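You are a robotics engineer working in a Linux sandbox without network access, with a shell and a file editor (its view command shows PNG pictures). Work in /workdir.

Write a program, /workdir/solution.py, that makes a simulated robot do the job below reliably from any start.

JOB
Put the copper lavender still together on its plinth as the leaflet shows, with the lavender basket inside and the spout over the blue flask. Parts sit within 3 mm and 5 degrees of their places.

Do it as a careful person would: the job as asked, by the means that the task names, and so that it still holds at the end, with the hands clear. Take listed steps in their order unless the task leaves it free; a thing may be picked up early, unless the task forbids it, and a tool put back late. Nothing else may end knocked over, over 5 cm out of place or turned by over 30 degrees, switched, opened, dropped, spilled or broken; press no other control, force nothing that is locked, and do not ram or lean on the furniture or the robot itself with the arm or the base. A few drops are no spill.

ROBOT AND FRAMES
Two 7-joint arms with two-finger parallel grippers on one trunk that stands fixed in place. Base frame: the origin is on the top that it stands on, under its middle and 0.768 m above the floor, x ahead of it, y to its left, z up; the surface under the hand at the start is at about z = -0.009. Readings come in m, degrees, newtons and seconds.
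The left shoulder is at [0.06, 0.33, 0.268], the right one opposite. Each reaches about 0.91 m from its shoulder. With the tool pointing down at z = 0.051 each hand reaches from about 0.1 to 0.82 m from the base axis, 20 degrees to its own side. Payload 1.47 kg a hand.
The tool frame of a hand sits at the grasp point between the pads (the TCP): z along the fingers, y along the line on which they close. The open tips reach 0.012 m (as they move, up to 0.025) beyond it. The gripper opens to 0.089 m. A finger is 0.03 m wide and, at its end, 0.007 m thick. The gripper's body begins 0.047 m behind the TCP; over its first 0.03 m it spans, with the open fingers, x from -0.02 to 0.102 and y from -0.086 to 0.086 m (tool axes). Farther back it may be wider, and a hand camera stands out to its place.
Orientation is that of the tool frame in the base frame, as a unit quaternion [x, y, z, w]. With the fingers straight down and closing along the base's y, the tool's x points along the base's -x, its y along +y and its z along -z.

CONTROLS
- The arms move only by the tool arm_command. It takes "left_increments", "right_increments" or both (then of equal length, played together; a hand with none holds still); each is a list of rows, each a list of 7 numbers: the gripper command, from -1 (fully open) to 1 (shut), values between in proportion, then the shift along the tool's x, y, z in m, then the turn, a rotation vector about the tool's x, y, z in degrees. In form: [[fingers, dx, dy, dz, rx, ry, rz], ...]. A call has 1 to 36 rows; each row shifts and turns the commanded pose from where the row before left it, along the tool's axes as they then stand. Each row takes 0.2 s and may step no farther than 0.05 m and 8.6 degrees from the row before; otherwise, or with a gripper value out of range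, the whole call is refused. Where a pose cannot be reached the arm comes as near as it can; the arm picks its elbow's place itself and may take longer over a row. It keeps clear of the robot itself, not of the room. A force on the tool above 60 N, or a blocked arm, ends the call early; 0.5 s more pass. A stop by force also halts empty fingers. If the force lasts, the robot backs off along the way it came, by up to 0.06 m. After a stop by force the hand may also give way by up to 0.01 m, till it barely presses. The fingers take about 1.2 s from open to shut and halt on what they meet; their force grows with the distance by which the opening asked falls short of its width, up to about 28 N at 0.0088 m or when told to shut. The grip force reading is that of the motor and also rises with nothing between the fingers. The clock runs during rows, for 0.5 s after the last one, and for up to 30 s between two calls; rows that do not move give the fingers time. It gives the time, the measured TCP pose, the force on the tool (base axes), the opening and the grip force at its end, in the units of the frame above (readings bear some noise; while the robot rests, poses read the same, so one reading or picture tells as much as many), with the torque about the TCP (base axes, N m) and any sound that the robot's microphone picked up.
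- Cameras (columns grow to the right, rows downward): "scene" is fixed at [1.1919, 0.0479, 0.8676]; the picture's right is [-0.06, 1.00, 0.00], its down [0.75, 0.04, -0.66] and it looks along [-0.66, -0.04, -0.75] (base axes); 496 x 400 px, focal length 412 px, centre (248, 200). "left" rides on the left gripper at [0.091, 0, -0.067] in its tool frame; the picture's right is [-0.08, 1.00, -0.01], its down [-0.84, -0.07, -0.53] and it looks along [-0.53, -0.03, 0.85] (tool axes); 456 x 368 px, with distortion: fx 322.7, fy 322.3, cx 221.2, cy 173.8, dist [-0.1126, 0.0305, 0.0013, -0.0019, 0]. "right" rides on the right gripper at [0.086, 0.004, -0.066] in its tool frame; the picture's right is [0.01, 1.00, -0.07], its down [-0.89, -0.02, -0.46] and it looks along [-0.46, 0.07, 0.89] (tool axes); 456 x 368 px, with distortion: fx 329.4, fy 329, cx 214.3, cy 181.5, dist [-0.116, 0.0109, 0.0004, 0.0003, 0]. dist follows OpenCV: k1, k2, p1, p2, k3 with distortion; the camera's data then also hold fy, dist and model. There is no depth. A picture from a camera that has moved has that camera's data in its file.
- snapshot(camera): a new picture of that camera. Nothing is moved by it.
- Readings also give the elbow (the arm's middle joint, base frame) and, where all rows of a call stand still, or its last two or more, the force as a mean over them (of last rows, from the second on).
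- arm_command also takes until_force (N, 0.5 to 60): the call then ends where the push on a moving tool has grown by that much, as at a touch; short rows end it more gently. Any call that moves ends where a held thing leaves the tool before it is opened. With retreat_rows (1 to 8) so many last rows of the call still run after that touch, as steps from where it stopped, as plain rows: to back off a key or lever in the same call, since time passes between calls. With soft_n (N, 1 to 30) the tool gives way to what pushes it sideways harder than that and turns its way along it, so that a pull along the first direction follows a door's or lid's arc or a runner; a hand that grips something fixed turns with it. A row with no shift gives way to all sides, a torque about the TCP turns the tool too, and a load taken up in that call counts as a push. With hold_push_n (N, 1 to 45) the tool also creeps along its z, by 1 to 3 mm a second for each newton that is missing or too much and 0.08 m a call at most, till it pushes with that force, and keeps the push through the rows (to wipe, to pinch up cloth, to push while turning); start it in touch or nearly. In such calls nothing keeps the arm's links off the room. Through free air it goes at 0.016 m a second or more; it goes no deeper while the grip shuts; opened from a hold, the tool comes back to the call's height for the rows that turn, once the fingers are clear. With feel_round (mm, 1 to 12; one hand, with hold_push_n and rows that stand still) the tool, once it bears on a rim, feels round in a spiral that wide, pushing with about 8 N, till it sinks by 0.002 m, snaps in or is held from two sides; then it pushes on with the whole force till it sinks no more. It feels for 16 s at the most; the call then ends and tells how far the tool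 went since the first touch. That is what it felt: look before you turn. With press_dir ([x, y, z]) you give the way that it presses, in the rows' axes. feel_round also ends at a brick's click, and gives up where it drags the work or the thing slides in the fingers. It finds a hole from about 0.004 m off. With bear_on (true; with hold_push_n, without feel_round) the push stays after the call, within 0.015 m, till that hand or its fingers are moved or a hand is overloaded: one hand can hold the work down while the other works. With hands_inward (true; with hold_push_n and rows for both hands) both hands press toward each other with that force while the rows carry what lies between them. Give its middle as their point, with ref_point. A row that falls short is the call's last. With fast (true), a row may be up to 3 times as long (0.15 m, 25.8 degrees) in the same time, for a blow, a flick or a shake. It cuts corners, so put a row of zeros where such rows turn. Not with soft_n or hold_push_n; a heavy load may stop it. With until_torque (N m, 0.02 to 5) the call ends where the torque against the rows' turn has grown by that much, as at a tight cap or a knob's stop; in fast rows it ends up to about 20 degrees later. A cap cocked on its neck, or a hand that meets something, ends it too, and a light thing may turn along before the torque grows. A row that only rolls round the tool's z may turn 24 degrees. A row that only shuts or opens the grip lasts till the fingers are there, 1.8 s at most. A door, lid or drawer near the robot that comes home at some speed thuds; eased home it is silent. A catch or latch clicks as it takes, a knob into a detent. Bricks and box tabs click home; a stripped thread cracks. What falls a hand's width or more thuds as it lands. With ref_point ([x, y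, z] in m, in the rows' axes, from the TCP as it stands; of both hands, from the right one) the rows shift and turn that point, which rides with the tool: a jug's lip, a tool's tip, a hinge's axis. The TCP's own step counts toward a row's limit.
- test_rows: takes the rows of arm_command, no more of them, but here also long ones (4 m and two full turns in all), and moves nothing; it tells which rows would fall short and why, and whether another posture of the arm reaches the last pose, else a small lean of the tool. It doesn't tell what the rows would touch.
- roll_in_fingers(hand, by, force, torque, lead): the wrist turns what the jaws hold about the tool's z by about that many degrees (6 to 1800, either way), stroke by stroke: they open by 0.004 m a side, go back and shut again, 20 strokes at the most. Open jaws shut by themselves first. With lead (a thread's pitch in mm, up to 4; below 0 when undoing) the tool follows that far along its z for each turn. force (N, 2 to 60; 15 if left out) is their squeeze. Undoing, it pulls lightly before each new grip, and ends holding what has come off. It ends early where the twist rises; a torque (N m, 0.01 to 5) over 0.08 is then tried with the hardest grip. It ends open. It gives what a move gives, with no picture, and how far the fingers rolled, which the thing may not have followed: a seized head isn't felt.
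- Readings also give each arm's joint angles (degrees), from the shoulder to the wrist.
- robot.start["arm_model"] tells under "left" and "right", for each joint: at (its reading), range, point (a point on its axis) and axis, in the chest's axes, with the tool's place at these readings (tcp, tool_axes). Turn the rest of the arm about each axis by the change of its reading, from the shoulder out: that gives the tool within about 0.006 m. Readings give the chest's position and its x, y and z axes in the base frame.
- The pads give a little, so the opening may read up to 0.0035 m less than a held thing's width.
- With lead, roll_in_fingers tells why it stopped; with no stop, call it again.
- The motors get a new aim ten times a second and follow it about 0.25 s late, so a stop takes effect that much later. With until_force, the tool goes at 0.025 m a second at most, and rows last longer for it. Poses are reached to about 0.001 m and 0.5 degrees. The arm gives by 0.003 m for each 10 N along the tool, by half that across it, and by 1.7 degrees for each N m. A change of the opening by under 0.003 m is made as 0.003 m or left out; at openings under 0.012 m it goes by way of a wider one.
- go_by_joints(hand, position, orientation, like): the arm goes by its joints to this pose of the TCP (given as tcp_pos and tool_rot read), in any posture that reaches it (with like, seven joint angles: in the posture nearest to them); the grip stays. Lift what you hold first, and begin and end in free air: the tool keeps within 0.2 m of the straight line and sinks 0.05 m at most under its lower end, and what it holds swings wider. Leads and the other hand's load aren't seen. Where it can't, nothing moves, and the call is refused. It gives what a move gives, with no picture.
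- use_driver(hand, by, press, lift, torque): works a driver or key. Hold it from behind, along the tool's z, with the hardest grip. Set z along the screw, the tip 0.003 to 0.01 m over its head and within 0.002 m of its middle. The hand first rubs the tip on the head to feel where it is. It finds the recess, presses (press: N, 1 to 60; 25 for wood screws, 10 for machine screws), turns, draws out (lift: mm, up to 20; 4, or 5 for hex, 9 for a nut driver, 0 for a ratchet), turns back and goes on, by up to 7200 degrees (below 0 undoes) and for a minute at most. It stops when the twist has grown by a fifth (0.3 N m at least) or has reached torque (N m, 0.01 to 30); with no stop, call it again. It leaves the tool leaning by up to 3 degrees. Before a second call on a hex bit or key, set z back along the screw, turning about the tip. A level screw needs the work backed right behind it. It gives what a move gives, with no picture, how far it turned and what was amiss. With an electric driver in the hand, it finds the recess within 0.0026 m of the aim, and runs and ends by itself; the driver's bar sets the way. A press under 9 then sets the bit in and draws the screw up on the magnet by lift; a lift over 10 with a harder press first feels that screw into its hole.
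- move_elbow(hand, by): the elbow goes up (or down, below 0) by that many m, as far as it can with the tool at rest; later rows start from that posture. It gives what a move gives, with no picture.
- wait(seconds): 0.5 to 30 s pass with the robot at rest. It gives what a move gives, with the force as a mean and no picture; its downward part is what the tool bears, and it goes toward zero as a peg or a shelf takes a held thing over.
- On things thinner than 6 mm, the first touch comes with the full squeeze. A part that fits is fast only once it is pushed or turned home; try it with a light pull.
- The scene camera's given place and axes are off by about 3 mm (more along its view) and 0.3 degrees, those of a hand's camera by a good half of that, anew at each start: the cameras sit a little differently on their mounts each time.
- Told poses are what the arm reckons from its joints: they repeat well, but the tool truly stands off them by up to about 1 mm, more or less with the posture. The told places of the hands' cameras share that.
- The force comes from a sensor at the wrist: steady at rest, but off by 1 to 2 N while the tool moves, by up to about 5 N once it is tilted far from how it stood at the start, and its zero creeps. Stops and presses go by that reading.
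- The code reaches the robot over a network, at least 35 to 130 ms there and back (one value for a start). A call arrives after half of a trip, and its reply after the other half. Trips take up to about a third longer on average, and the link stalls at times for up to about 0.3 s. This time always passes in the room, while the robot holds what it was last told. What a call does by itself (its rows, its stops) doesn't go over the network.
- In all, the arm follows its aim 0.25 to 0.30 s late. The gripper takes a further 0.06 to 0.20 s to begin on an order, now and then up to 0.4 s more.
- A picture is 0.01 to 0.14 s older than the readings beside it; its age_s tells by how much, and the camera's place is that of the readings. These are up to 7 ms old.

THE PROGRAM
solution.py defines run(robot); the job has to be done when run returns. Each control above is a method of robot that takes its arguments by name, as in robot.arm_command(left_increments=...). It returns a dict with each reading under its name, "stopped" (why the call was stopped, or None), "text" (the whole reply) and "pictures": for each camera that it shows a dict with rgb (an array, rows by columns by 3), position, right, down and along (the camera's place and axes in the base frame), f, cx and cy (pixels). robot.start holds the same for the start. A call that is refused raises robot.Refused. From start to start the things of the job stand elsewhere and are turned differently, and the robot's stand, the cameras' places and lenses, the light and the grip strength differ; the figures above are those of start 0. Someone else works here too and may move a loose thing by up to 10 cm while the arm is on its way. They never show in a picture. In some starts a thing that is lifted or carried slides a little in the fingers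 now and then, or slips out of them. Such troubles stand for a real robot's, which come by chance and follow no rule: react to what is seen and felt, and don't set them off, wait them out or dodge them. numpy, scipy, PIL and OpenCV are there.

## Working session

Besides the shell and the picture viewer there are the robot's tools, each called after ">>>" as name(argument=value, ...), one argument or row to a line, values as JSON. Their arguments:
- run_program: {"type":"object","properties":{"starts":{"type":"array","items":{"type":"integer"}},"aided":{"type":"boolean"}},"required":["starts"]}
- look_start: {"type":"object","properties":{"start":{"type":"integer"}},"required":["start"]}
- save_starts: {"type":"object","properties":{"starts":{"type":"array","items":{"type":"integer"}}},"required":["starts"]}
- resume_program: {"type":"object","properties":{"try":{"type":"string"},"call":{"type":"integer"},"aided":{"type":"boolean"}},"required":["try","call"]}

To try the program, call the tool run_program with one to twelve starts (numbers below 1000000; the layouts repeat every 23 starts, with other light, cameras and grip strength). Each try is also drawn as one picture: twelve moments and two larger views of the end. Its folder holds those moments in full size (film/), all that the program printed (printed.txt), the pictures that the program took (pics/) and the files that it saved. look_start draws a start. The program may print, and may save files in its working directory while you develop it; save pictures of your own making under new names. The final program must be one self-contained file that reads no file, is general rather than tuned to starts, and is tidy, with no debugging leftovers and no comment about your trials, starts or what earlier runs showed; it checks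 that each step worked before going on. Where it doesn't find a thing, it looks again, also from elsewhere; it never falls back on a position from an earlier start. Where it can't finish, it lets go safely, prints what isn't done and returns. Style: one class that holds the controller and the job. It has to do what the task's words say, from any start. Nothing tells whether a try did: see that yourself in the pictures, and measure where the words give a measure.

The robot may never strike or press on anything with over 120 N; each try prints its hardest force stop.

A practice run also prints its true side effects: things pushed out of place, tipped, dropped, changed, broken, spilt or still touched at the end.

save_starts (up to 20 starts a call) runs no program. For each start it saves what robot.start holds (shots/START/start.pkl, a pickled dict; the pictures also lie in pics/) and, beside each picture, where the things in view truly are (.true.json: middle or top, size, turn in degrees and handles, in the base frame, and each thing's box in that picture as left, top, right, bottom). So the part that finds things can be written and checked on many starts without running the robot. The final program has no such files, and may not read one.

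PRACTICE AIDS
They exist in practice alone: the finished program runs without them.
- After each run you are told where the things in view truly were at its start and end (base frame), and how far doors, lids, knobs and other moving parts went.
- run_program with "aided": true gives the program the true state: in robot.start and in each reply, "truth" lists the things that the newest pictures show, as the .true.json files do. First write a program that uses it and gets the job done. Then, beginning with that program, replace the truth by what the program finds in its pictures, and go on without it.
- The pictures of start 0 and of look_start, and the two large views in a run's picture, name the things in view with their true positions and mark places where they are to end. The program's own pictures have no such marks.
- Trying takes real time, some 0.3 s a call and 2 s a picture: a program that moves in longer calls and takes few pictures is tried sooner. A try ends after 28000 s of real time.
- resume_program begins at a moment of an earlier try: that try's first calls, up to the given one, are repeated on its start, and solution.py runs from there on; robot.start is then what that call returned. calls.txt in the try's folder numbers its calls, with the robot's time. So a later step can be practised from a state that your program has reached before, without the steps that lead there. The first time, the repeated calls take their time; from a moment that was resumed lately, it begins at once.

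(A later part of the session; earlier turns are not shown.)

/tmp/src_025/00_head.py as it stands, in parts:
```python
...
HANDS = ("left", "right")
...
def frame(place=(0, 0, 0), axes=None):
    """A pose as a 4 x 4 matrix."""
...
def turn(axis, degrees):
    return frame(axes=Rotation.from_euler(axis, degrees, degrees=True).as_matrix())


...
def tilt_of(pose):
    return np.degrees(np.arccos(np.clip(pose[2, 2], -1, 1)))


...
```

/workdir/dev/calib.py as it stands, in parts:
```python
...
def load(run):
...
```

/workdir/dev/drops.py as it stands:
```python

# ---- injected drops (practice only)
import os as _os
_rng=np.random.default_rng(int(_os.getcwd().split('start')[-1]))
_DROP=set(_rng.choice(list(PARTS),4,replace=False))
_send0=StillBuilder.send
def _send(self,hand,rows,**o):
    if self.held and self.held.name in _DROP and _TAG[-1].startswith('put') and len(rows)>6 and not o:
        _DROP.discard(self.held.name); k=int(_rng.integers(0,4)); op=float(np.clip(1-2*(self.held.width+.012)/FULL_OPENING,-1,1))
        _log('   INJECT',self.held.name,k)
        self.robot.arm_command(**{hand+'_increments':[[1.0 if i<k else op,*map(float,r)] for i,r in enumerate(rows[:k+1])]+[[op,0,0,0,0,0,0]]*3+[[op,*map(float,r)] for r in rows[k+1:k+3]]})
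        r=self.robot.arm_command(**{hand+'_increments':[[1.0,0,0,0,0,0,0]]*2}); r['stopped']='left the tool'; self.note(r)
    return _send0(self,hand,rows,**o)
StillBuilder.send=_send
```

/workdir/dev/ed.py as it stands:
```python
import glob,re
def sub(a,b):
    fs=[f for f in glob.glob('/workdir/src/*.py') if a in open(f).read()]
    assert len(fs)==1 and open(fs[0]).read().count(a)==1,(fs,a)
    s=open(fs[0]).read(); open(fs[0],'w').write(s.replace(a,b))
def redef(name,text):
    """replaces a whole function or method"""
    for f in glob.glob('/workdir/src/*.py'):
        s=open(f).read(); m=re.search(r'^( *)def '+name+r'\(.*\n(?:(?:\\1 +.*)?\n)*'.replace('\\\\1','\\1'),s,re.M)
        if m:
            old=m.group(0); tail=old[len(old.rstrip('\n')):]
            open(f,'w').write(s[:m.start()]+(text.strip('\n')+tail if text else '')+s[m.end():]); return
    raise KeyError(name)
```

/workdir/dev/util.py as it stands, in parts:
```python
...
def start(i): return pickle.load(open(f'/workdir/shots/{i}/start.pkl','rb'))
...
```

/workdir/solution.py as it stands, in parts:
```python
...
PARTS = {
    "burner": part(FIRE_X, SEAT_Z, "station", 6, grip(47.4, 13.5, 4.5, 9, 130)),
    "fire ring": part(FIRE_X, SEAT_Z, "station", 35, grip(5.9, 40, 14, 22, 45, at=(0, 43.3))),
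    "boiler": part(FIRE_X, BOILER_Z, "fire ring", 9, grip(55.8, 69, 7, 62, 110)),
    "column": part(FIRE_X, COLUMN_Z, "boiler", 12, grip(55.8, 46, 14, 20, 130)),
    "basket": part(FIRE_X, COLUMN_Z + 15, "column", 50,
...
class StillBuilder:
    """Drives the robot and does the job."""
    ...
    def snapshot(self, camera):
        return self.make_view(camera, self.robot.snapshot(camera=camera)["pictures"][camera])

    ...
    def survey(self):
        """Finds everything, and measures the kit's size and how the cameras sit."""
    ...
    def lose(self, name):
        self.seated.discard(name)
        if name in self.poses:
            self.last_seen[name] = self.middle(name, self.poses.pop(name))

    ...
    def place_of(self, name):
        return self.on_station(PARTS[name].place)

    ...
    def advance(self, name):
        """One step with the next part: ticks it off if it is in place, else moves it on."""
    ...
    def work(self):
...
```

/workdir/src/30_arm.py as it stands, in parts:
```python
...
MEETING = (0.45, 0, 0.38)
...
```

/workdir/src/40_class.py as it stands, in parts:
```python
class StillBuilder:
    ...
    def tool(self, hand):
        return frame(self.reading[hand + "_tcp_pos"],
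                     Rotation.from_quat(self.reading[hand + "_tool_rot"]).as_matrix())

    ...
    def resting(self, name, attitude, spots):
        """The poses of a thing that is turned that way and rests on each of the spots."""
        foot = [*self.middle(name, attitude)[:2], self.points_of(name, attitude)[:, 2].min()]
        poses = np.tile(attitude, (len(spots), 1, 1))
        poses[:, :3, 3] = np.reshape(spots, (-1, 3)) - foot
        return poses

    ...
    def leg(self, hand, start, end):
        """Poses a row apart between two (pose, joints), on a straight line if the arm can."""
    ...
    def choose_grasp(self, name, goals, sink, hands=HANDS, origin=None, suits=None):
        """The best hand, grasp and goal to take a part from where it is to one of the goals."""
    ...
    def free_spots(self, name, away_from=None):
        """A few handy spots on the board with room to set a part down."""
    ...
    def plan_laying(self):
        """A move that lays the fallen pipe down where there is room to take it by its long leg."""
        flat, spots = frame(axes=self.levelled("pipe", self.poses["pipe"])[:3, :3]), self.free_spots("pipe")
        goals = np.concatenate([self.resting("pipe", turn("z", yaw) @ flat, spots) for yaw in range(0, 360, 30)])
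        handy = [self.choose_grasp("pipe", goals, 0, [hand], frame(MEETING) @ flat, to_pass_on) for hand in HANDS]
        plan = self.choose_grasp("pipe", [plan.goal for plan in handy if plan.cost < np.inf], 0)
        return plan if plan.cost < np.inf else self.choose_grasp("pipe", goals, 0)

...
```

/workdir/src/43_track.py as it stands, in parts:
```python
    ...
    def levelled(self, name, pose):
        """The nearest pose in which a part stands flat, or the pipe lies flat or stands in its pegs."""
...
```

```bash
cd /workdir && tail -22 runs/023_start1007/solution.py; grep -n "" runs/025_start1015/calls.txt | sed -n 160,164p
```

```text
Mishap.__init__=_mishap
class _Robot:
    def __init__(s,r): s._r=r; s._n=0
    def __getattr__(s,k):
        f=getattr(s._r,k)
        if k in('start','Refused'): return f
        def g(**a):
            s._n+=1
            try: r=f(**a)
            except s._r.Refused as e:
                open('replies.txt','a').write(f"{s._n} {k} REFUSED {e}\n"); _log('   REFUSED',s._n,k,_TAG[2:],str(e)[:150]); raise
            if k!='snapshot':
                n=[len(v) for q,v in a.items() if q.endswith('increments')]
                open('replies.txt','a').write(f"{s._n} {k} {n} {_TAG[2:]} {[q for q in a]} stopped={r['stopped']} {r['text']!r}\n")
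            return r
        return g
_init=StillBuilder.__init__
StillBuilder.__init__=lambda s,r:_init(s,_Robot(r))

def run(robot):
    robot.start.setdefault('arm_model',_pk.loads(b'\x80\x04\x95\xad\x06\x00\x00\x00\x00\x00\x00}\x94(\x8c\x04left\x94}\x94(\x8c\x02at\x94]\x94(G@N\xb1\xeb\x85\x1e\xb8RG\xc0A\xc5\x1e\xb8Q\xeb\x85G\xc0@\xf333333G@^j=p\xa3\xd7\nG\xc02\xee\x14z\xe1G\xaeG@VFfffffG\xc0b\\\xcc\xcc\xcc\xcc\xcde\x8c\x05range\x94]\x94(]\x94(G\xc0e\xe0\x00\x00\x00\x00\x00G@e\xe0\x00\x00\x00\x00\x00e]\x94(G\xc0]\x00\x00\x00\x00\x00\x00G@]\x80\x00\x00\x00\x00\x00e]\x94(G\xc0e\xe0\x00\x00\x00\x00\x00G@e\xe0\x00\x00\x00\x00\x00e]\x94(G\xc0\x08\x00\x00\x00\x00\x00\x00G@f\xa0\x00\x00\x00\x00\x00e]\x94(G\xc0e\xe0\x00\x00\x00\x00\x00G@e\xe0\x00\x00\x00\x00\x00e]\x94(G\xc0W\xc0\x00\x00\x00\x00\x00G@f@\x00\x00\x00\x00\x00e]\x94(G\xc0e\xe0\x00\x00\x00\x00\x00G@e\xe0\x00\x00\x00\x00\x00ee\x8c\x05point\x94]\x94(]\x94(G?\xae\xb8Q\xeb\x85\x1e\xb8G?\xd5\x1e\xb8Q\xeb\x85\x1fG\x00\x00\x00\x00\x00\x00\x00\x00e]\x94(G?\xae\xb8Q\xeb\x85\x1e\xb8G?\xd5\x1e\xb8Q\xeb\x85\x1fG\x00\x00\x00\x00\x00\x00\x00\x00e]\x94(G\xbf\x96\x1eOv_\xd8\xaeG?\xde\xb0 \xc4\x9b\xa5\xe3G?\xce\x87+\x02\x0cI\xbae]\x94(G?\x95\x9b=\x07\xc8K^G?\xdd\x97\xf6+j\xe7\xd5G?\xd0\xe2\x19e+\xd3\xc3e]\x94(G?\xd4\xaad\xc2\xf87\xb5G?\xd2\xf3Mj\x16\x1eOG?\xd55\xa8Xy=\xd9e]\x94(G?\xd4\xaad\xc2\xf87\xb5G?\xd2\xf3Mj\x16\x1eOG?\xd55\xa8Xy=\xd9e]\x94(G?\xd8\xbe\r\xed(\x8c\xe7G?\xd0M\x01:\x92\xa3\x05G?\xce\x00\xd1\xb7\x17X\xe2ee\x8c\x04axis\x94]\x94(]\x94(G\x00\x00\x00\x00\x00\x00\x00\x00G\x00\x00\x00\x00\x00\x00\x00\x00G\xbf\xf0\x00\x00\x00\x00\x00\x00e]\x94(G?\xec\x17\xc1\xbd\xa5\x11\x9dG?\xde\xa6L/\x83{JG\x00\x00\x00\x00\x00\x00\x00\x00e]\x94(G?\xd1\xcf\xaa\xcd\x9e\x83\xe4G\xbf\xe0T`\xaad\xc2\xf8G\xbf\xea\t\xd4\x95\x18*\x99e]\x94(G?\xe0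]c\x88e\x94\xafG?\xe9x\x03F\xdc]dG\xbf\xd4\xbf\xb1[W>\xabe]\x94(G\xbf\xea\xd1\xb7\x17X\xe2\x19G?\xe1s\x18\xfcPH\x17G?\x90\xe5`A\x897Le]\x94(G?\xe1s\x18\xfcPH\x17G?\xea\xd2\x88\xcep:\xfbG?*6\xe2\xeb\x1cC-e]\x94(G?@bM\xd2\xf1\xa9\xfcG\xbf@bM\xd2\xf1\xa9\xfcG?\xf0\x00\x00\x00\x00\x00\x00ee\x8c\x06slides\x94]\x94(\x89\x89\x89\x89\x89\x89\x89e\x8c\x03tcp\x94]\x94(G?\xd8\xbcj~\xf9\xdb#G?\xd0M\x01:\x92\xa3\x05G?\xb5\xa8Xy=\xd9\x7fe\x8c\ttool_axes\x94]\x94(]\x94(G\xbf\xf0\x00\x00\x00\x00\x00\x00G\xbfPbM\xd2\xf1\xa9\xfcG?@bM\xd2\xf1\xa9\xfce]\x94(G\xbfPbM\xd2\xf1\xa9\xfcG?\xf0\x00\x00\x00\x00\x00\x00G?@bM\xd2\xf1\xa9\xfce]\x94(G\xbf@bM\xd2\xf1\xa9\xfcG?@bM\xd2\xf1\xa9\xfcG\xbf\xf0\x00\x00\x00\x00\x00\x00eeu\x8c\x05right\x94}\x94(h\x03]\x94(G@J\xd5\xc2\x8f\\(\xf6G\xc03\xba\xe1G\xae\x14{G\xc00:\xe1G\xae\x14{G@^\xa7\n=p\xa3\xd7G\xc0\x16(\xf5\xc2\x8f\\)G@S\x1e\x14z\xe1G\xaeG\xc0a\x8b\xd7\n=p\xa4eh\x05]\x94(]\x94(G\xc0e\xe0\x00\x00\x00\x00\x00G@e\xe0\x00\x00\x00\x00\x00e]\x94(G\xc0]\x00\x00\x00\x00\x00\x00G@]\x80\x00\x00\x00\x00\x00e]\x94(G\xc0e\xe0\x00\x00\x00\x00\x00G@e\xe0\x00\x00\x00\x00\x00e]\x94(G\xc0\x08\x00\x00\x00\x00\x00\x00G@f\xa0\x00\x00\x00\x00\x00e]\x94(G\xc0e\xe0\x00\x00\x00\x00\x00G@e\xe0\x00\x00\x00\x00\x00e]\x94(G\xc0W\xc0\x00\x00\x00\x00\x00G@f@\x00\x00\x00\x00\x00e]\x94(G\xc0e\xe0\x00\x00\x00\x00\x00G@e\xe0\x00\x00\x00\x00\x00eeh\x0e]\x94(]\x94(G?\xae\xb8Q\xeb\x85\x1e\xb8G\xbf\xd5\x1e\xb8Q\xeb\x85\x1fG\x00\x00\x00\x00\x00\x00\x00\x00e]\x94(G?\xae\xb8Q\xeb\x85\x1e\xb8G\xbf\xd5\x1e\xb8Q\xeb\x85\x1fG\x00\x00\x00\x00\x00\x00\x00\x00e]\x94(G?V\xf0\x06\x8d\xb8\xba\xc7G\xbf\xda8\x86YJ\xf4\xf1G?\xd1\xa6\xb5\x0b\x0f\'\xbbe]\x94(G?\xa5%F\n\xa6L0G\xbf\xd8S\x8e\xf3Mj\x16G?\xd2\xbe\xdf\xa4?\xe5\xc9e]\x94(G?\xd4?\xe5\xc9\x1d\x14\xe4G\xbf\xc4\xb9#\xa2\x9cw\x9aG?\xd2h\t\xd4\x95\x18+e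]\x94(G?\xd4?\xe5\xc9\x1d\x14\xe4G\xbf\xc4\xb9#\xa2\x9cw\x9aG?\xd2h\t\xd4\x95\x18+e]\x94(G?\xd7\xfe\\\x91\xd1N<G\xbf\xbd\x07\xc8K]\xccdG?\xc8e\x94\xafO\r\x84eeh\x17]\x94(]\x94(G\x00\x00\x00\x00\x00\x00\x00\x00G\x00\x00\x00\x00\x00\x00\x00\x00G?\xf0\x00\x00\x00\x00\x00\x00e]\x94(G\xbf\xe9\xc7y\xa6\xb5\x0b\x0fG?\xe2\xf4\xf0\xd8D\xd0\x14G\x00\x00\x00\x00\x00\x00\x00\x00e]\x94(G\xbf\xc9\x99\x99\x99\x99\x99\x9aG\xbf\xd1f\xcfA\xf2\x12\xd7G?\xee\x1f!-w1\x90e]\x94(G\xbf\xe3\xc42\xcaW\xa7\x87G?\xe8\xfcPH\x16\xf0\x07G?\xb8$\x0bx\x03F\xdce]\x94(G?\xe7\xf3\xb6E\xa1\xca\xc1G?\xe3\xdaQ\x19\xce\x07_G\xbf\xcd\xfaC\xfe\\\x91\xd1e]\x94(G\xbf\xe4kP\xb0\xf2{\xb3G?\xe8\xa3\xd7\n=p\xa4G?@bM\xd2\xf1\xa9\xfce]\x94(G\xbf@bM\xd2\xf1\xa9\xfcG?*6\xe2\xeb\x1cC-G\xbf\xf0\x00\x00\x00\x00\x00\x00eeh ]\x94(\x89\x89\x89\x89\x89\x89\x89eh"]\x94(G?\xd7\xfc\xb9#\xa2\x9cxG\xbf\xbd\x07\xc8K]\xccdG?\xa4\xe3\xbc\xd3Z\x85\x88eh$]\x94(]\x94(G\xbf\xf0\x00\x00\x00\x00\x00\x00G\xbf:6\xe2\xeb\x1cC-G?@bM\xd2\xf1\xa9\xfce]\x94(G\xbf:6\xe2\xeb\x1cC-G?\xf0\x00\x00\x00\x00\x00\x00G?*6\xe2\xeb\x1cC-e]\x94(G\xbf@bM\xd2\xf1\xa9\xfcG?*6\xe2\xeb\x1cC-G\xbf\xf0\x00\x00\x00\x00\x00\x00eeuu.'))
    b=StillBuilder(robot); vars(b).update(_pk.loads(b'\x80\x04\x95\xbe\x0c\x00\x00\x00\x00\x00\x00}\x94(\x8c\x05poses\x94}\x94(\x8c\x07station\x94\x8c\x16numpy._core.multiarray\x94\x8c\x0c_reconstruct\x94\x93\x94\x8c\x05numpy\x94\x8c\x07ndarray\x94\x93\x94K\x00\x85\x94C\x01b\x94\x87\x94R\x94(K\x01K\x04K\x04\x86\x94h\x07\x8c\x05dtype\x94\x93\x94\x8c\x02f8\x94\x89\x88\x87\x94R\x94(K\x03\x8c\x01<\x94NNNJ\xff\xff\xff\xffJ\xff\xff\xff\xffK\x00t\x94b\x89C\x80\x99\x97\x0br9+\xb1?\xecN3U\x8e\xed\xef\xbf\xc83*W\x04\xcf*?-\x95/\xae\xde\xe4\xdd?rb\xa5N\x8e\xed\xef?\xa8\xbd`\x7f8+\xb1?\xd8\x12\x16\xc1\xf0\xcc1\xbf5\x84{\xf6;\xce\xc9\xbf\xf7\x93\xe2A\x8b\xdc0?\x0c\x03\xc2t\xcb"-?&n\xf7\xe0\xff\xff\xef?\xd3\x1e\xc6\x8f\xff?\x83?\x00\x00\x00\x00\x00\x00\x00\x00\x00\x00\x00\x00\x00\x00\x00\x00\x00\x00\x00\x00\x00\x00\x00\x00\x00\x00\x00\x00\x00\x00\xf0?\x94t\x94b\x8c\x07leaflet\x94h\x06h\tK\x00\x85\x94h\x0b\x87\x94R\x94(K\x01K\x04K\x04\x86\x94h\x13\x89C\x80\xf7\x80\xc2\xb8\xd6O\xb6?\xb7\x16w\xab1S\xeb\xbf\xa0.\xea\xf8"k\xe0\xbff\xb8\x07\xb9M\xb2\xd2?\xa0\x15\x18\xb4\xd3\xe0\xef?\xde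]Y\\\x00 \xb3?\x03!\xf2\xfd\xa0\xfb\xa6?\x93e\x82\xa3$\xc8\xa4?\x00\x00\x00\x00\x00\x00\x00\x00\x12\xdf\xfd 1{\xe0\xbf\xdc\xeav\x1e\xeam\xeb?@\x14\xaeG\xe1zd\xbf\x00\x00\x00\x00\x00\x00\x00\x00\x00\x00\x00\x00\x00\x00\x00\x00\x00\x00\x00\x00\x00\x00\x00\x00\x00\x00\x00\x00\x00\x00\xf0?\x94t\x94b\x8c\x04coil\x94h\x06h\tK\x00\x85\x94h\x0b\x87\x94R\x94(K\x01K\x04K\x04\x86\x94h\x13\x89C\x80\xabLX\xe8z\xb6\xeb?\xff\xff\xff\xff\xff\xff\xdf\xbf\x00\x00\x00\x00\x00\x00\x00\x00\xc9v\xbe\x9f\x1a/\xdd?\xff\xff\xff\xff\xff\xff\xdf?\xabLX\xe8z\xb6\xeb?\x00\x00\x00\x00\x00\x00\x00\x009\xb4\xc8v\xbe\x9f\xaa?\x00\x00\x00\x00\x00\x00\x00\x00\x00\x00\x00\x00\x00\x00\x00\x00\x00\x00\x00\x00\x00\x00\xf0?\x9c\xc4 \xb0rh\x81?\x00\x00\x00\x00\x00\x00\x00\x00\x00\x00\x00\x00\x00\x00\x00\x00\x00\x00\x00\x00\x00\x00\x00\x00\x00\x00\x00\x00\x00\x00\xf0?\x94t\x94b\x8c\x04pipe\x94h\x06h\tK\x00\x85\x94h\x0b\x87\x94R\x94(K\x01K\x04K\x04\x86\x94h\x13\x89C\x80(Qjm\x8f\xdb\xb1?\xf6\xffpq\x0b\xec\xef\xbf\x00\x00\x00\x00\x00\x00\x00\x00\xac\x1cZd;\xdf\xe3?\xf6\xffpq\x0b\xec\xef?(Qjm\x8f\xdb\xb1?\x00\x00\x00\x00\x00\x00\x00\x00Zd;\xdfO\x8d\xc7\xbf\x00\x00\x00\x00\x00\x00\x00\x00\x00\x00\x00\x00\x00\x00\x00\x00\xff\xff\xff\xff\xff\xff\xef?\xfc~j\xbct\x93\x88?\x00\x00\x00\x00\x00\x00\x00\x00\x00\x00\x00\x00\x00\x00\x00\x00\x00\x00\x00\x00\x00\x00\x00\x00\x00\x00\x00\x00\x00\x00\xf0?\x94t\x94b\x8c\x06burner\x94h\x06h\tK\x00\x85\x94h\x0b\x87\x94R\x94(K\x01K\x04K\x04\x86\x94h\x13\x89C\x80\x99\x97\x0br9+\xb1?\xecN3U\x8e\xed\xef\xbf\xc83*W\x04\xcf*?\xf0\xe7\x15\xee\xf4\x81\xdd?rb\xa5N\x8e\xed\xef?\xa8\xbd`\x7f8+\xb1?\xd8\x12\x16\xc1\xf0\xcc1\xbf\x18\xe0\'\xa5\x92\xa7\xd2\xbf\xf7\x93\xe2A\x8b\xdc0?\x0c\x03\xc2t\xcb"-?&n\xf7\xe0\xff\xff\xef?\x1eXa>>\xc3\x9a?\x00\x00\x00\x00\x00\x00\x00\x00\x00\x00\x00\x00\x00\x00\x00\x00\x00\x00\x00\x00\x00\x00\x00\x00\x00\x00\x00\x00\x00\x00\xf0?\x94t\x94b\x8c\tfire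 ring\x94h\x06h\tK\x00\x85\x94h\x0b\x87\x94R\x94(K\x01K\x04K\x04\x86\x94h\x13\x89C\x80\x99\x97\x0br9+\xb1?\xecN3U\x8e\xed\xef\xbf\xc83*W\x04\xcf*?\xf0\xe7\x15\xee\xf4\x81\xdd?rb\xa5N\x8e\xed\xef?\xa8\xbd`\x7f8+\xb1?\xd8\x12\x16\xc1\xf0\xcc1\xbf\x18\xe0\'\xa5\x92\xa7\xd2\xbf\xf7\x93\xe2A\x8b\xdc0?\x0c\x03\xc2t\xcb"-?&n\xf7\xe0\xff\xff\xef?\x1eXa>>\xc3\x9a?\x00\x00\x00\x00\x00\x00\x00\x00\x00\x00\x00\x00\x00\x00\x00\x00\x00\x00\x00\x00\x00\x00\x00\x00\x00\x00\x00\x00\x00\x00\xf0?\x94t\x94b\x8c\x06boiler\x94h\x06h\tK\x00\x85\x94h\x0b\x87\x94R\x94(K\x01K\x04K\x04\x86\x94h\x13\x89C\x80\x99\x97\x0br9+\xb1?\xecN3U\x8e\xed\xef\xbf\xc83*W\x04\xcf*?\xb3\xdb\xe4k\x18\x82\xdd?rb\xa5N\x8e\xed\xef?\xa8\xbd`\x7f8+\xb1?\xd8\x12\x16\xc1\xf0\xcc1\xbf\x9eL\xd6\xc6\xc1\xa7\xd2\xbf\xf7\x93\xe2A\x8b\xdc0?\x0c\x03\xc2t\xcb"-?&n\xf7\xe0\xff\xff\xef?$c\x94\xba\x1dH\xb1?\x00\x00\x00\x00\x00\x00\x00\x00\x00\x00\x00\x00\x00\x00\x00\x00\x00\x00\x00\x00\x00\x00\x00\x00\x00\x00\x00\x00\x00\x00\xf0?\x94t\x94b\x8c\x06column\x94h\x06h\tK\x00\x85\x94h\x0b\x87\x94R\x94(K\x01K\x04K\x04\x86\x94h\x13\x89C\x80\x99\x97\x0br9+\xb1?\xecN3U\x8e\xed\xef\xbf\xc83*W\x04\xcf*?\x10b\xcc&N\x82\xdd?rb\xa5N\x8e\xed\xef?\xa8\xbd`\x7f8+\xb1?\xd8\x12\x16\xc1\xf0\xcc1\xbf\xaf"\xf0 \t\xa8\xd2\xbf\xf7\x93\xe2A\x8b\xdc0?\x0c\x03\xc2t\xcb"-?&n\xf7\xe0\xff\xff\xef?b4\xb7\x96]\xa8\xc0?\x00\x00\x00\x00\x00\x00\x00\x00\x00\x00\x00\x00\x00\x00\x00\x00\x00\x00\x00\x00\x00\x00\x00\x00\x00\x00\x00\x00\x00\x00\xf0?\x94t\x94b\x8c\x06basket\x94h\x06h\tK\x00\x85\x94h\x0b\x87\x94R\x94(K\x01K\x04K\x04\x86\x94h\x13\x89C\x80\x99\x97\x0br9+\xb1?\xecN3U\x8e\xed\xef\xbf\xc83*W\x04\xcf*?\t\xcc\x97yZ\x82\xdd?rb\xa5N\x8e\xed\xef?\xa8\xbd`\x7f8+\xb1?\xd8\x12\x16\xc1\xf0\xcc1\xbf\xcf$i~\x19\xa8\xd2\xbf\xf7\x93\xe2A\x8b\xdc0?\x0c\x03\xc2t\xcb"-?&n\xf7\xe0\xff\xff\xef?\xe1\x84f\x0c\x14\x7f\xc2?\x00\x00\x00\x00\x00\x00\x00\x00\x00\x00\x00\x00\x00\x00\x00\x00\x00\x00\x00\x00\x00\x00\x00\x00\x00\x00\x00\x00\x00\x00\xf0?\x94t\x94b\x8c\x04dome\x94h\x06h\tK\x00\x85\x94h\x0b\x87\x94R\x94(K\x01K\x04K\x04\x86\x94h\x13\x89C\x80\x99\x97\x0br9+\xb1?\xecN3U\x8e\xed\xef\xbf\xc83*W\x04\xcf*?\xe7>\xbd\xb1y\x82\xdd?rb\xa5N\x8e\xed\xef?\xa8\xbd`\x7f8+\xb1?\xd8\x12\x16\xc1\xf0\xcc1\xbf\xdd\xd4\xbd\xf3B\xa8\xd2\xbf\xf7\x93\xe2A\x8b\xdc0?\x0c\x03\xc2t\xcb"-?&n\xf7\xe0\xff\xff\xef?G\xc8D\xf2\x8c\'\xc7?\x00\x00\x00\x00\x00\x00\x00\x00\x00\x00\x00\x00\x00\x00\x00\x0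0\x00\x00\x00\x00\x00\x00\x00\x00\x00\x00\x00\x00\x00\x00\xf0?\x94t\x94b\x8c\x05flask\x94h\x06h\tK\x00\x85\x94h\x0b\x87\x94R\x94(K\x01K\x04K\x04\x86\x94h\x13\x89C\x80\x99\x97\x0br9+\xb1?\xecN3U\x8e\xed\xef\xbf\xc83*W\x04\xcf*?||`\x11&g\xde?rb\xa5N\x8e\xed\xef?\xa8\xbd`\x7f8+\xb1?\xd8\x12\x16\xc1\xf0\xcc1\xbf\xe5\xcd\xcdrdW\xb5\xbf\xf7\x93\xe2A\x8b\xdc0?\x0c\x03\xc2t\xcb"-?&n\xf7\xe0\xff\xff\xef?\x1e\x80V\xabO\xd1\x9a?\x00\x00\x00\x00\x00\x00\x00\x00\x00\x00\x00\x00\x00\x00\x00\x00\x00\x00\x00\x00\x00\x00\x00\x00\x00\x00\x00\x00\x00\x00\xf0?\x94t\x94bu\x8c\x06placed\x94]\x94(h-h4h;hBhIhPhWe\x8c\x05scale\x94h\x06h\tK\x00\x85\x94h\x0b\x87\x94R\x94(K\x01K\x02\x85\x94h\x13\x89C\x109NF\x05{\x9a\xef?\xb0\xd4\xccq6\xa5\xee?\x94t\x94b\x8c\tmount_fix\x94}\x94(\x8c\x04left\x94h\x06h\tK\x00\x85\x94h\x0b\x87\x94R\x94(K\x01K\x04K\x04\x86\x94h\x13\x89C\x80^N\x94U\xfd\xff\xef?Bw\xefH\\\x06Z\xbfr\xb7\xec\xbc\x8e\x1d"\xbf\xff\xf3\x12X\x12\xc4"?#r5H\xe5\x06Z?\x9b3ns\xfc\xff\xef?7WTm\x8bhN?G\x9d\xc2\xfd\x15\\B\xbf2\xcai\xc1\x16\xec!?s\xfaCb`jN\xbf\xdav\xb4\x13\xff\xff\xef?\'1\xd6/\x9a3j?\x00\x00\x00\x00\x00\x00\x00\x00\x00\x00\x00\x00\x00\x00\x00\x00\x00\x00\x00\x00\x00\x00\x00\x00\x00\x00\x00\x00\x00\x00\xf0?\x94t\x94b\x8c\x05right\x94h\x06h\tK\x00\x85\x94h\x0b\x87\x94R\x94(K\x01K\x04K\x04\x86\x94h\x13\x89C\x80\x84q\xb7Q\xff\xff\xef?\x98\xd3O-\xeb\xf5\x13\xbfLpsk\xfeHJ\xbf\xb5\xd5\x84^e\x06\xf6>\xa6\x80\x1d1\xf0\xf3\x13?\xf8\xb8\x14\xfe\xff\xff\xef?6\x12H\xe4\xcaM\x03\xbf\xff\xb51\x81\x17\x9ed\xbf\xb8\xdd$o\x04IJ?\x90\x81\xd1\x9f\x98E\x03?\xc3\xb5\xe8R\xff\xff\xef?{\xf9 \xa1:\x7fq\xbf\x00\x00\x00\x00\x00\x00\x00\x00\x00\x00\x00\x00\x00\x00\x00\x00\x00\x00\x00\x00\x00\x00\x00\x00\x00\x00\x00\x00\x00\x00\xf0?\x94t\x94b\x8c\x05scene\x94h\x06h\tK\x00\x85\x94h\x0b\x87\x94R\x94(K\x01K\x04K\x04\x86\x94h\x13\x89C\x80\x82\xe5\xc0\xdd\xb4\xff\xef?\xe6\xc00QQ\xffy\xbf\x10\x15<\xa6\xb7\xf0v?\xb4\xf4\xe1\xbb{\x93T?\xe0\xbc\xa9\xdb\x00\x13z?\xaa\x96J\xce\xc9\xff\xef?!|\xae\xaa\xcc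]k\xbfd\x1cjc\x07\xc0K\xbf\xa1`|+U\xdav\xbf\xbf}\x93<Q\xa8k?{-\x14h\xd3\xff\xef?\\z\xa0s\x08\x15g?\x00\x00\x00\x00\x00\x00\x00\x00\x00\x00\x00\x00\x00\x00\x00\x00\x00\x00\x00\x00\x00\x00\x00\x00\x00\x00\x00\x00\x00\x00\xf0?\x94t\x94bu\x8c\x05casts\x94}\x94(hih\x06h\tK\x00\x85\x94h\x0b\x87\x94R\x94(K\x01K\x03\x85\x94h\x13\x89C\x18\x00\x00\x00\x00\x00\x00\x00\x00\x9a\x99\x99\x99\x99\x99\xb9\xbf333333\x13@\x94t\x94bhph\x06h\tK\x00\x85\x94h\x0b\x87\x94R\x94(K\x01K\x03\x85\x94h\x13\x89C\x18\x00\x00\x00@\xfd=\x90\xbf\x00\x00\x00 \xdf\x95\xbe\xbf\x00\x00\x00\xe0k\x9c\x13@\x94t\x94bhwh\x06h\tK\x00\x85\x94h\x0b\x87\x94R\x94(K\x01K\x03\x85\x94h\x13\x89C\x18\x00\x00\x00\xb0i\x07\xa4?\x00\x00\x00\xe0>=\xcb\xbf\x00\x00\x00\xd0A\x87\x13@\x94t\x94bu\x8c\x06mounts\x94}\x94(\x8c\x04left\x94h\x06h\tK\x00\x85\x94h\x0b\x87\x94R\x94(K\x01K\x04K\x04\x86\x94h\x10\x8c\x02f8\x94\x89\x88\x87\x94R\x94(K\x03h\x14NNNJ\xff\xff\xff\xffJ\xff\xff\xff\xffK\x00t\x94b\x89C\x80\xd1TlW\xa6P\xb5\xbfZaJ\x87\x11\xca\xeb\xbfm\xdct\x91\xd9H\xdf\xbf\xe8\x87\x8b\x18t\x07\xb8?]J\xb1\x9f\xcb\xe2\xef?c\xf3K`2\xf0\xb3\xbf\xd1)]\x86\xb2\x16\xa0\xbf\x80tu\xe5ozx\xbf&\xa0\x89\xb0\xe1\xe9\x85\xbf\x0ez6\xab>W\xdf\xbf\xbb\xe3\x14\x1d\xc9\xe5\xeb?\xb8\xa6y\xc7):\xb2\xbf\x00\x00\x00\x00\x00\x00\x00\x00\x00\x00\x00\x00\x00\x00\x00\x00\x00\x00\x00\x00\x00\x00\x00\x00\x00\x00\x00\x00\x00\x00\xf0?\x94t\x94b\x8c\x05right\x94h\x06h\tK\x00\x85\x94h\x0b\x87\x94R\x94(K\x01K\x04K\x04\x86\x94h\x9b\x89C\x80a\xff\xf8i\x9do\xa1?>\x8d\xfb\x10\x12I\xeb\xbf\x00"\xefn\xd8\xad\xe0\xbf\xd0\xb6\xe2Gg\xdc\xb6?m\x81\xdf\xae%\xd1\xef?\xf5\xc8O@\x04\xfe\xb4?\xa7t\xaf\x13q\xb3\xb1\xbf\x00}LP\x9c\x91O\xbf\xb7\xd1\x00\xde\x02\t\xba?P\x8d\x97n\x12\x83\xe0\xbf\x80H\xbf}\x1d8\xeb?\xc8\xfe\xb2{\xf2\xb0\xb0\xbf\x00\x00\x00\x00\x00\x00\x00\x00\x00\x00\x00\x00\x00\x00\x00\x00\x00\x00\x00\x00\x00\x00\x00\x00\x00\x00\x00\x00\x00\x00\xf0?\x94t\x94bu\x8c\x06shaken\x94\x88\x8c\tlast_seen\x94}\x94\x8c\x0bcooling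 pot\x94h\x06h\tK\x00\x85\x94h\x0b\x87\x94R\x94(K\x01K\x03\x85\x94h\x9b\x89C\x18q=\n\xd7\xa3p\xdd?\x9a\x99\x99\x99\x99\x99\xe1\xbf\x9a\x99\x99\x99\x99\x99\xb9?\x94t\x94bs\x8c\x06seated\x94\x8f\x94(hWh4h-hBhIhPh;\x90u.')); b.survey=b.choose_parking; b.work()
160:160 301.3 s snapshot
161:161 305.8 s arm_command
162:162 307.9 s wait
163:163 309.3 s arm_command
164:164 312.9 s arm_command
```

```bash
cd /workdir && cat > dev/resume_tail.py <<'E'
"""python3 dev/resume_tail.py NPLACED x y STOPAT: appends a run() that surveys afresh in mid-job"""
import sys,pickle
n,x,y,stop=sys.argv[1:5]
model=pickle.load(open('/workdir/shots/0/start.pkl','rb'))['arm_model']
open('/workdir/solution.py','a').write(f'''

class _Done(Exception): pass
def run(robot):
    robot.start.setdefault('arm_model',{model!r})
    robot.start['pictures']={{c:robot.snapshot(camera=c)['pictures'][c] for c in ('left','right','scene')}}
    b=StillBuilder(robot); survey,advance=b.survey,b.advance
    def again():
        survey()
        for n in list(PARTS)[:{n}]: b.poses[n]=b.place_of(n); b.placed.append(n); b.seated.add(n)
        n=list(PARTS)[{n}]; b.lose(n); b.last_seen[n]=np.array([{x},{y},.1])
    def step(n):
        if len(b.placed)>={stop}: raise _Done
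        advance(n)
    b.survey,b.advance=again,step
    with suppress(_Done): b.work()
''')
E
python3 dev/build.py hooks && python3 dev/resume_tail.py 3 .21 -.31 4
```

```text
2233 lines
```

>>> resume_program(
  try="025_start1015",
  call=163,
  aided=true,
)

```text
start 1015: the program ran to its end; ended at 753 s after 204 calls; force stops 0; side effects: none; picture: runs/026_start1015/film.png
truly, at the start (base frame, m): spirit burner middle [0.648, 0.105, 0.024], turned 176.0 degrees; iron fire ring middle [0.195, -0.037, 0.033], turned -31.0 degrees; copper boiler middle [0.702, 0.337, 0.045], turned 89.0 degrees; copper column middle [0.206, -0.314, 0.038], turned -27.0 degrees; lavender basket middle [0.781, 0.084, 0.039], turned 1.0 degrees; onion dome middle [0.39, -0.241, 0.045], turned -127.0 degrees; blue essence flask middle [0.545, -0.162, 0.019], turned -64.0 degrees; cooling pot middle [0.177, -0.213, 0.042], turned 78.0 degrees; cooling coil middle [0.604, 0.273, 0.063], turned -69.0 degrees; swan neck pipe middle [0.564, -0.049, 0.06], turned 39.0 degrees; still plinth middle [0.447, 0.051, 0.051], turned 39.0 degrees; still parts board middle [0.477, 0.014, 0.034], turned 39.0 degrees; leaflet middle [0.448, 0.483, 0.128], turned 28.0 degrees
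truly, at the end (base frame, m): iron fire ring middle [0.377, -0.007, 0.05], turned -72.0 degrees; copper boiler middle [0.378, -0.007, 0.104], turned 46.0 degrees; copper column middle [0.379, -0.008, 0.161], turned -58.0 degrees; lavender basket middle [0.781, 0.084, 0.039], turned 1.0 degrees; onion dome middle [0.39, -0.241, 0.045], turned -127.0 degrees; blue essence flask middle [0.545, -0.162, 0.019], turned -64.0 degrees; cooling pot middle [0.177, -0.213, 0.042], turned 78.0 degrees; cooling coil middle [0.604, 0.273, 0.063], turned -69.0 degrees; swan neck pipe middle [0.564, -0.049, 0.06], turned 39.0 degrees; still plinth middle [0.447, 0.051, 0.051], turned 39.0 degrees; still parts board middle [0.477, 0.014, 0.034], turned 39.0 degrees
truly, parts that move: brown carton back wall turns from 90 (shut) to 0 (open) degrees: 178 at the start, 178 to 178 on the way, 178 at the end; brown carton back bottom flap turns from 90 (shut) to 0 (open) degrees: 0 at the start, 0 to 0 on the way, 0 at the end
```

```bash
cd /workdir && cut -c1-190 runs/026_start1015/log.txt
```

```text
[422s v15 cpu111.2] survey: err [ 0.3  0.5 -0.4] tilt 0.1/0 dyaw 0.2 scale [98.7 97.3] missing ['burner', 'fire ring']
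[433s v17 cpu2.8] seek:column err [-0.3  0.6 -0.3] tilt 90.8/89 at [ 187 -372   23] tilt 90.8 q 0.52/18
[445s v19 cpu3.0] inspect:column err [0.3 0.6 0.2] tilt 91.0/89 at [ 188 -372   23] tilt 91.0 q 0.52/18
[462s v22 cpu2.1] inspect:cooling pot err [ 1.   0.9 -0.1] tilt 0.0/0 dyaw -0.1 at [ 173 -233    7] tilt 0.0 q 0.68/1
[462s v22 cpu1.8] choose_grasp:column goals 24 cost inf
[462s v22 cpu2.5] choose_grasp:column goals 96 cost inf
[462s v22 cpu3.7] choose_grasp:column goals 96 cost inf
[462s v22 cpu3.6] choose_grasp:column goals 96 cost inf
[462s v22 cpu2.1] choose_grasp:column goals 24 cost 11.6 right lean 90 w 62.3 grip [ -0.  -31.1  30.3]
[492s v25 cpu0.2] see_held:column err [-0.6  0.1 -0.2] tilt 90.7/90 grip [ -0.4 -30.4  30.2] [-49.3  -0.  -89.9] w 62.4 q [49. 59. 40.]
[495s v26 cpu0.2] see_held:column err [-0.2  0.7  0. ] tilt 90.8/90 grip [ -0.3 -30.9  30.6] [-49.1   0.  -89.8] w 62.4 q [53. 53.]
[500s v26 cpu0.0] lower:right 17.1
[516s v28 cpu3.2] inspect:column err [1.  0.8 0. ] tilt 90.9/89 at [ 296 -275   35] tilt 90.9 q 0.56/20
[516s v28 cpu2.8] choose_grasp:column goals 24 cost inf
[516s v28 cpu4.4] choose_grasp:column goals 96 cost inf
[516s v28 cpu5.8] choose_grasp:column goals 96 cost inf
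[516s v28 cpu6.2] choose_grasp:column goals 96 cost inf
[516s v28 cpu2.4] choose_grasp:column goals 24 cost 9.6 left lean 120 w 55.0 grip [-38.8   0.  -14.6]
[560s v31 cpu0.2] see_held:column err [-0.6  0.3  0.3] tilt 89.2/89 grip [-37.8   1.4 -14.1] [180.  -61.5 178.8] w 54.8 q [50. 65. 64.]
[562s v32 cpu0.2] see_held:column err [-0.3  1.3  0.4] tilt 91.0/91 grip [-38.1   2.  -14.3] [180.  -61.5 178.8] w 54.8 q [55. 53.]
[567s v32 cpu0.0] lower:left 16.6
[578s v34 cpu3.5] inspect:column err [ 0.8  0.5 -0.3] tilt 91.4/89 at [ 314 -269   35] tilt 91.4 q 0.60/19
[578s v34 cpu2.8] choose_grasp:column goals 24 cost 16.1 left lean 100 w 55.0 grip [-44.1   0.    0. ]
[578s v34 cpu4.5] choose_grasp:column goals 96 cost inf
[578s v34 cpu5.8] choose_grasp:column goals 96 cost inf
[578s v34 cpu6.3] choose_grasp:column goals 96 cost inf
[578s v34 cpu2.3] choose_grasp:column goals 24 cost 8.8 left lean 110 w 55.0 grip [-42.1   0.   -7.5]
[620s v37 cpu0.2] see_held:column err [-0.5  1.1 -0.5] tilt 89.4/89 grip [-43.    1.2  -5.7] [180.  -72.2 179.4] w 54.4 q [50. 63.]
[624s v38 cpu0.2] see_held:column err [-0.6  0.5 -0.3] tilt 91.4/91 grip [-43.1   1.2  -5.7] [179.9 -72.2 179. ] w 54.0 q [64.]
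[629s v38 cpu0.0] lower:left 15.3
[639s v40 cpu3.5] inspect:column err [ 0.3 -0.5 -0.8] tilt 90.8/89 at [ 310 -140   34] tilt 90.8 q 0.55/17
[639s v40 cpu3.2] choose_grasp:column goals 24 cost 8.4 left lean 90 w 55.0 grip [44.8 -0.   7.8]
[639s v40 cpu15.7] choose_grasp:column goals 96 cost inf
[639s v40 cpu20.7] choose_grasp:column goals 96 cost inf
[639s v40 cpu7.6] choose_grasp:column goals 96 cost 12.7 left lean 90 w 55.0 grip [-44.8   0.    7.8]
[683s v43 cpu0.6] see_held:column err [0.9 4.1 7.7] tilt 77.9/62 grip [-37.6   0.8  30. ] [-14.8 -76.7  -0.1] w 52.8 q [53. 16. 19. 33. 16. 11.  5. 14. 21.]
[694s v44 cpu0.4] see_held:column err [0.5 3.6 2. ] tilt 7.8/7 grip [-28.6  -0.3  49.5] [-14.8 -55.9  -1.3] w 52.4 q [28. 34. 30. 21. 58.]
[697s v45 cpu0.2] see_held:column err [0.6 1.6 1.1] tilt 22.8/20 grip [-28.   -0.3  51.5] [-14.7 -53.8  -1.5] w 52.4 q [58.]
[702s v45 cpu0.0] lower:left 17.5
[714s v47 cpu4.1] inspect:column err [0.8 1.2 0.4] tilt 0.0/0 at [670  60   7] tilt 0.0 q 0.67/21
[714s v47 cpu0.6] choose_grasp:column goals 24 cost 0.0 left lean 0 w 55.0 grip [-0.  -0.  52.5]
[731s v50 cpu0.4] see_held:column err [-1.1  1.5 -4.7] tilt 2.1/0 grip [-0.8 -0.2 56.3] [-89.9   2.2  -0.2] w 54.8 q [59. 47. 46. 34. 35. 56.]
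[737s v51 cpu0.6] see_held:column err [-1.   2.7 -4.7] tilt 0.4/3 grip [-1.2 -0.1 56.3] [-89.9   2.2  -0.3] w 54.8 q [51. 35. 27. 30. 38. 49. 15. 10.]
[744s v51 cpu0.0] lower:left 4.7
[753s v53 cpu1.0] inspect:column err [-0.1  0.8  0.6] tilt 0.0/0 off [-0.1 -2.2  0.7] tilt 0.1 yaw 148.6 misfit 0.74 q 0.65/1
```

View /workdir/runs/026_start1015/film.png

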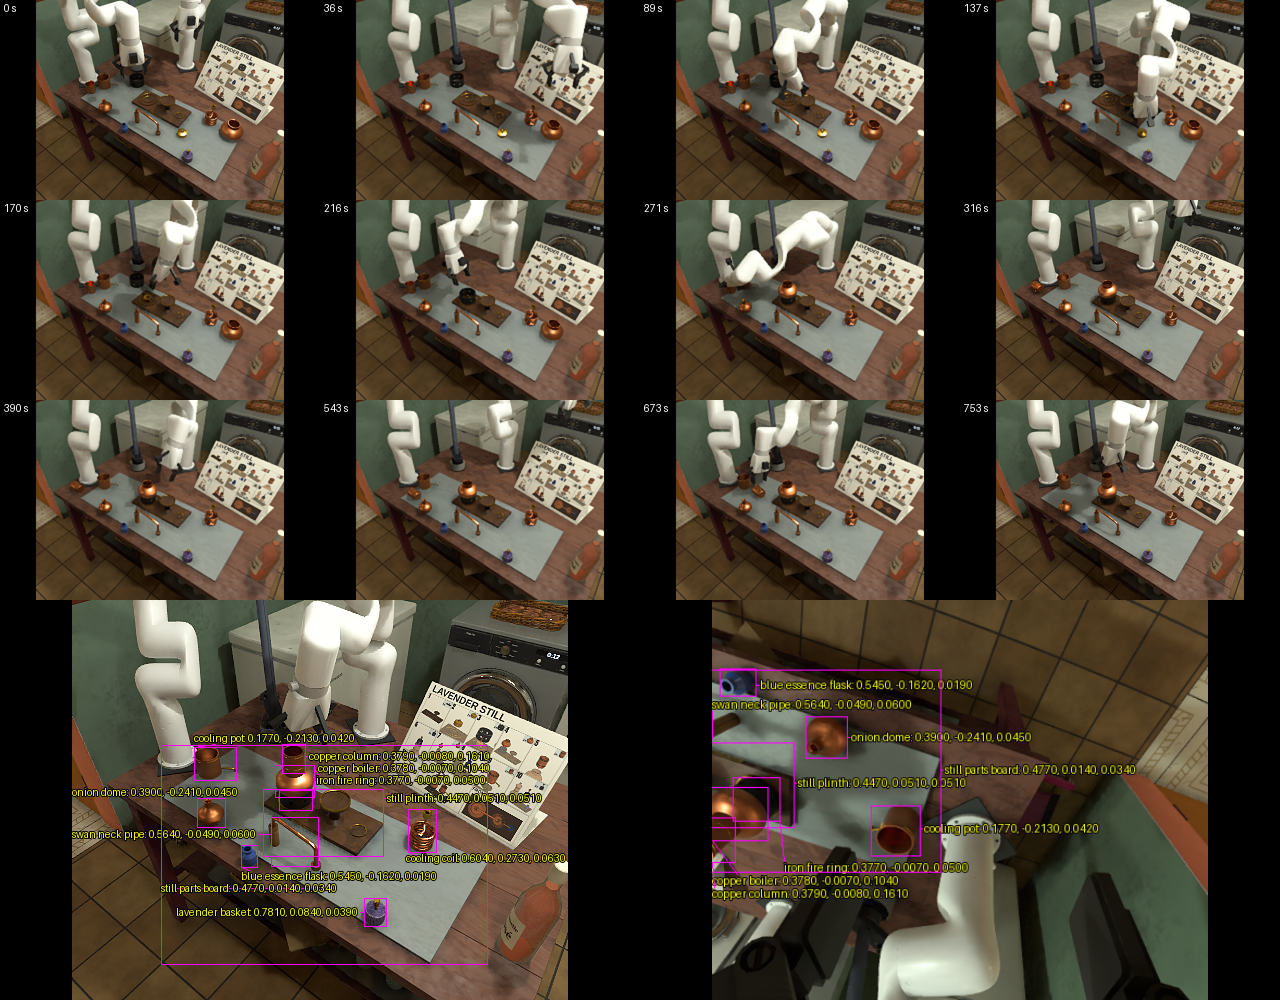

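```bash
cd /workdir && cp -r src /tmp/src_026 && python3 - <<'E'
import sys; sys.path.insert(0,'dev')
from ed import sub,redef
sub('''        """A move that sets a part down on the board, as nearly upright as one grasp allows.

        A part that has to stay on its side is turned with its top towards the robot.
        """
''','''        """A move that sets a part down on the board, as nearly upright as one grasp allows."""
''')
sub('''        for tilt in (0, 12, 25, 50 if tilt_of(pose) > 125 else tilt_of(pose)):
            yaws = range(0, 360, 30) if tilt <= 50 else (-30, 0, 30)
            goals = [self.resting(name, turn("z", yaw) @ turn("y", -tilt) @ spin, spots) for yaw in yaws]
            plan = self.choose_grasp(name, np.concatenate(goals), 0)
''','''        for tilt in (0, 12, 25, 50) if tilt_of(pose) > 125 else (0, 12, 25):
            plan = self.choose_grasp(name, self.all_round(name, turn("y", -tilt) @ spin, spots), 0)
''')
sub('''    def plan_aside(self''','''    def all_round(self, name, attitude, spots):
        """The poses of a part in that attitude, facing every way, on each of the spots."""
        return np.concatenate([self.resting(name, turn("z", yaw) @ attitude, spots) for yaw in range(0, 360, 30)])

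    def plan_aside(self''')
sub('''    def plan_laying(self):
        """A move that lays the fallen pipe down where there is room to take it by its long leg."""
        flat, spots = frame(axes=self.levelled("pipe", self.poses["pipe"])[:3, :3]), self.free_spots("pipe")
        goals = np.concatenate([self.resting("pipe", turn("z", yaw) @ flat, spots) for yaw in range(0, 360, 30)])
        handy = [self.choose_grasp("pipe", goals, 0, [hand], frame(MEETING) @ flat, to_pass_on) for hand in HANDS]
        plan = self.choose_grasp("pipe", [plan.goal for plan in handy if plan.cost < np.inf], 0)
        return plan if plan.cost < np.inf else self.choose_grasp("pipe", goals, 0)
''','''    def plan_laying(self, name):
        """A move that lays a fallen part down where there is room to stand it up or to pass it on."""
        pose = self.levelled(name, self.poses[name]) if name == "pipe" else self.poses[name]
        lying, spots = frame(axes=pose[:3, :3]), self.free_spots(name)
        suits = to_pass_on if name == "pipe" else partial(to_stand_up, tilt_of(pose))
        sequels = [self.choose_grasp(name, self.all_round(name, lying, [spot]), 0, HANDS,
                                     frame(MEETING) @ lying, suits) for spot in spots]
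        handy = [[plan.goal] for plan in sorted(sequels, key=lambda plan: plan.cost) if plan.cost < np.inf]
        for goals in (*handy, self.all_round(name, lying, spots)):
            plan = self.choose_grasp(name, goals, 0)
            if plan.cost < np.inf:
                break
        return plan
''')
sub('''        if plan.cost > 9 or tilt_of(self.poses[name]) > 35:
            aside = self.plan_aside(name)
            if aside.cost < plan.cost + (10 if tilt_of(self.poses[name]) > 35 else -6):
''','''        fallen = tilt_of(self.poses[name]) > 35
        if plan.cost > 9 or fallen:
            aside = self.plan_aside(name)
            if aside.cost < plan.cost + (10 if fallen else -6):
''')
sub('''        return self.plan_laying() if name == "pipe" and plan.cost == np.inf else plan''','''        return self.plan_laying(name) if fallen and plan.cost == np.inf else plan''')
sub('''def to_pass_on(grasp):''','''def to_stand_up(tilt, grasp):
    """Whether a grasp of a part that lies at that tilt is across it and slants in from its top."""
    return abs(grasp.tool[2, 1]) < 0.1 and 180 - tilt_of(grasp.tool) < tilt - 28


def to_pass_on(grasp):''')
sub('from functools import cache','from functools import cache, partial')
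sub('''        self.moves[plan.name] += 1''','''        self.seatings[plan.name] += plan.sink > 0''')
sub('''        tries = self.moves[name]''','''        tries = self.seatings[name]''')
sub('''        self.moves = Counter()''','''        self.seatings = Counter()''')
E
grep -n "moves" src/*.py dev/hooks.py dev/build.py dev/drops.py | grep -v notice_moves | cut -c1-170; sed -i "s/'moves'/'seatings'/" dev/hooks.py
cd dev; export OMP_NUM_THREADS=1; timeout 560 python3 t24.py 0,3,4,6,24 - "column,cooling pot" > /tmp/a.txt 2>&1 & timeout 560 python3 t24.py 17,18,20,21,22 - "column,cooling pot" > /tmp/b.txt 2>&1; wait; cat /tmp/a.txt /tmp/b.txt | cut -c1-200
```

```text
src/45_job.py:216:        """One step with the next part: ticks it off if it is in place, else moves it on."""
dev/hooks.py:25:      more={k:_pk.loads(_pk.dumps(getattr(self,k))) for k in('casts','last_seen','seated','moves','shunned','shaken')})
0 column [ 164 -392   23] 121 [-0.8 -0.6  0. ] column:12 back:column aside:column/88 column:9 back:column aside:column/25 101s
3 cooling pot [ 176 -413   28] 143 [-1.   0.1  0. ] cooling pot:16 aside:cooling pot/89 aside:cooling pot/0 75s
4 column [ 163 -239   35] 137 [ 0.3 -0.9  0.1] column:inf aside:cooling pot/0 column:17 back:column aside:column/85 aside:column/0 221s
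6 column [ 175 -261   32] 134 [-0.7  0.7  0.1] column:22 back:column 35s
17 cooling pot [ 192 -372   36] 138 [-0.9  0.4  0. ] cooling pot:22 back:cooling pot aside:cooling pot/89 aside:cooling pot/0 51s
18 column [ 164 -289   37] 112 [-0.4  0.9  0.1] column:16 back:column aside:column/85 aside:column/0 81s
20 column [ 211 -274   39] 161 [-0.9 -0.3  0.1] column:20 back:column aside:column/85 aside:column/0 106s
21 cooling pot [ 122 -182   48] 160 [-0.2 -1.   0. ] cooling pot:13 back:cooling pot aside:cooling pot/89 aside:cooling pot/0 98s
22 column [ 179 -319   40] 119 [0.8 0.5 0.1] column:inf back:cooling pot aside:cooling pot/0 back:column aside:column/0 84s
```

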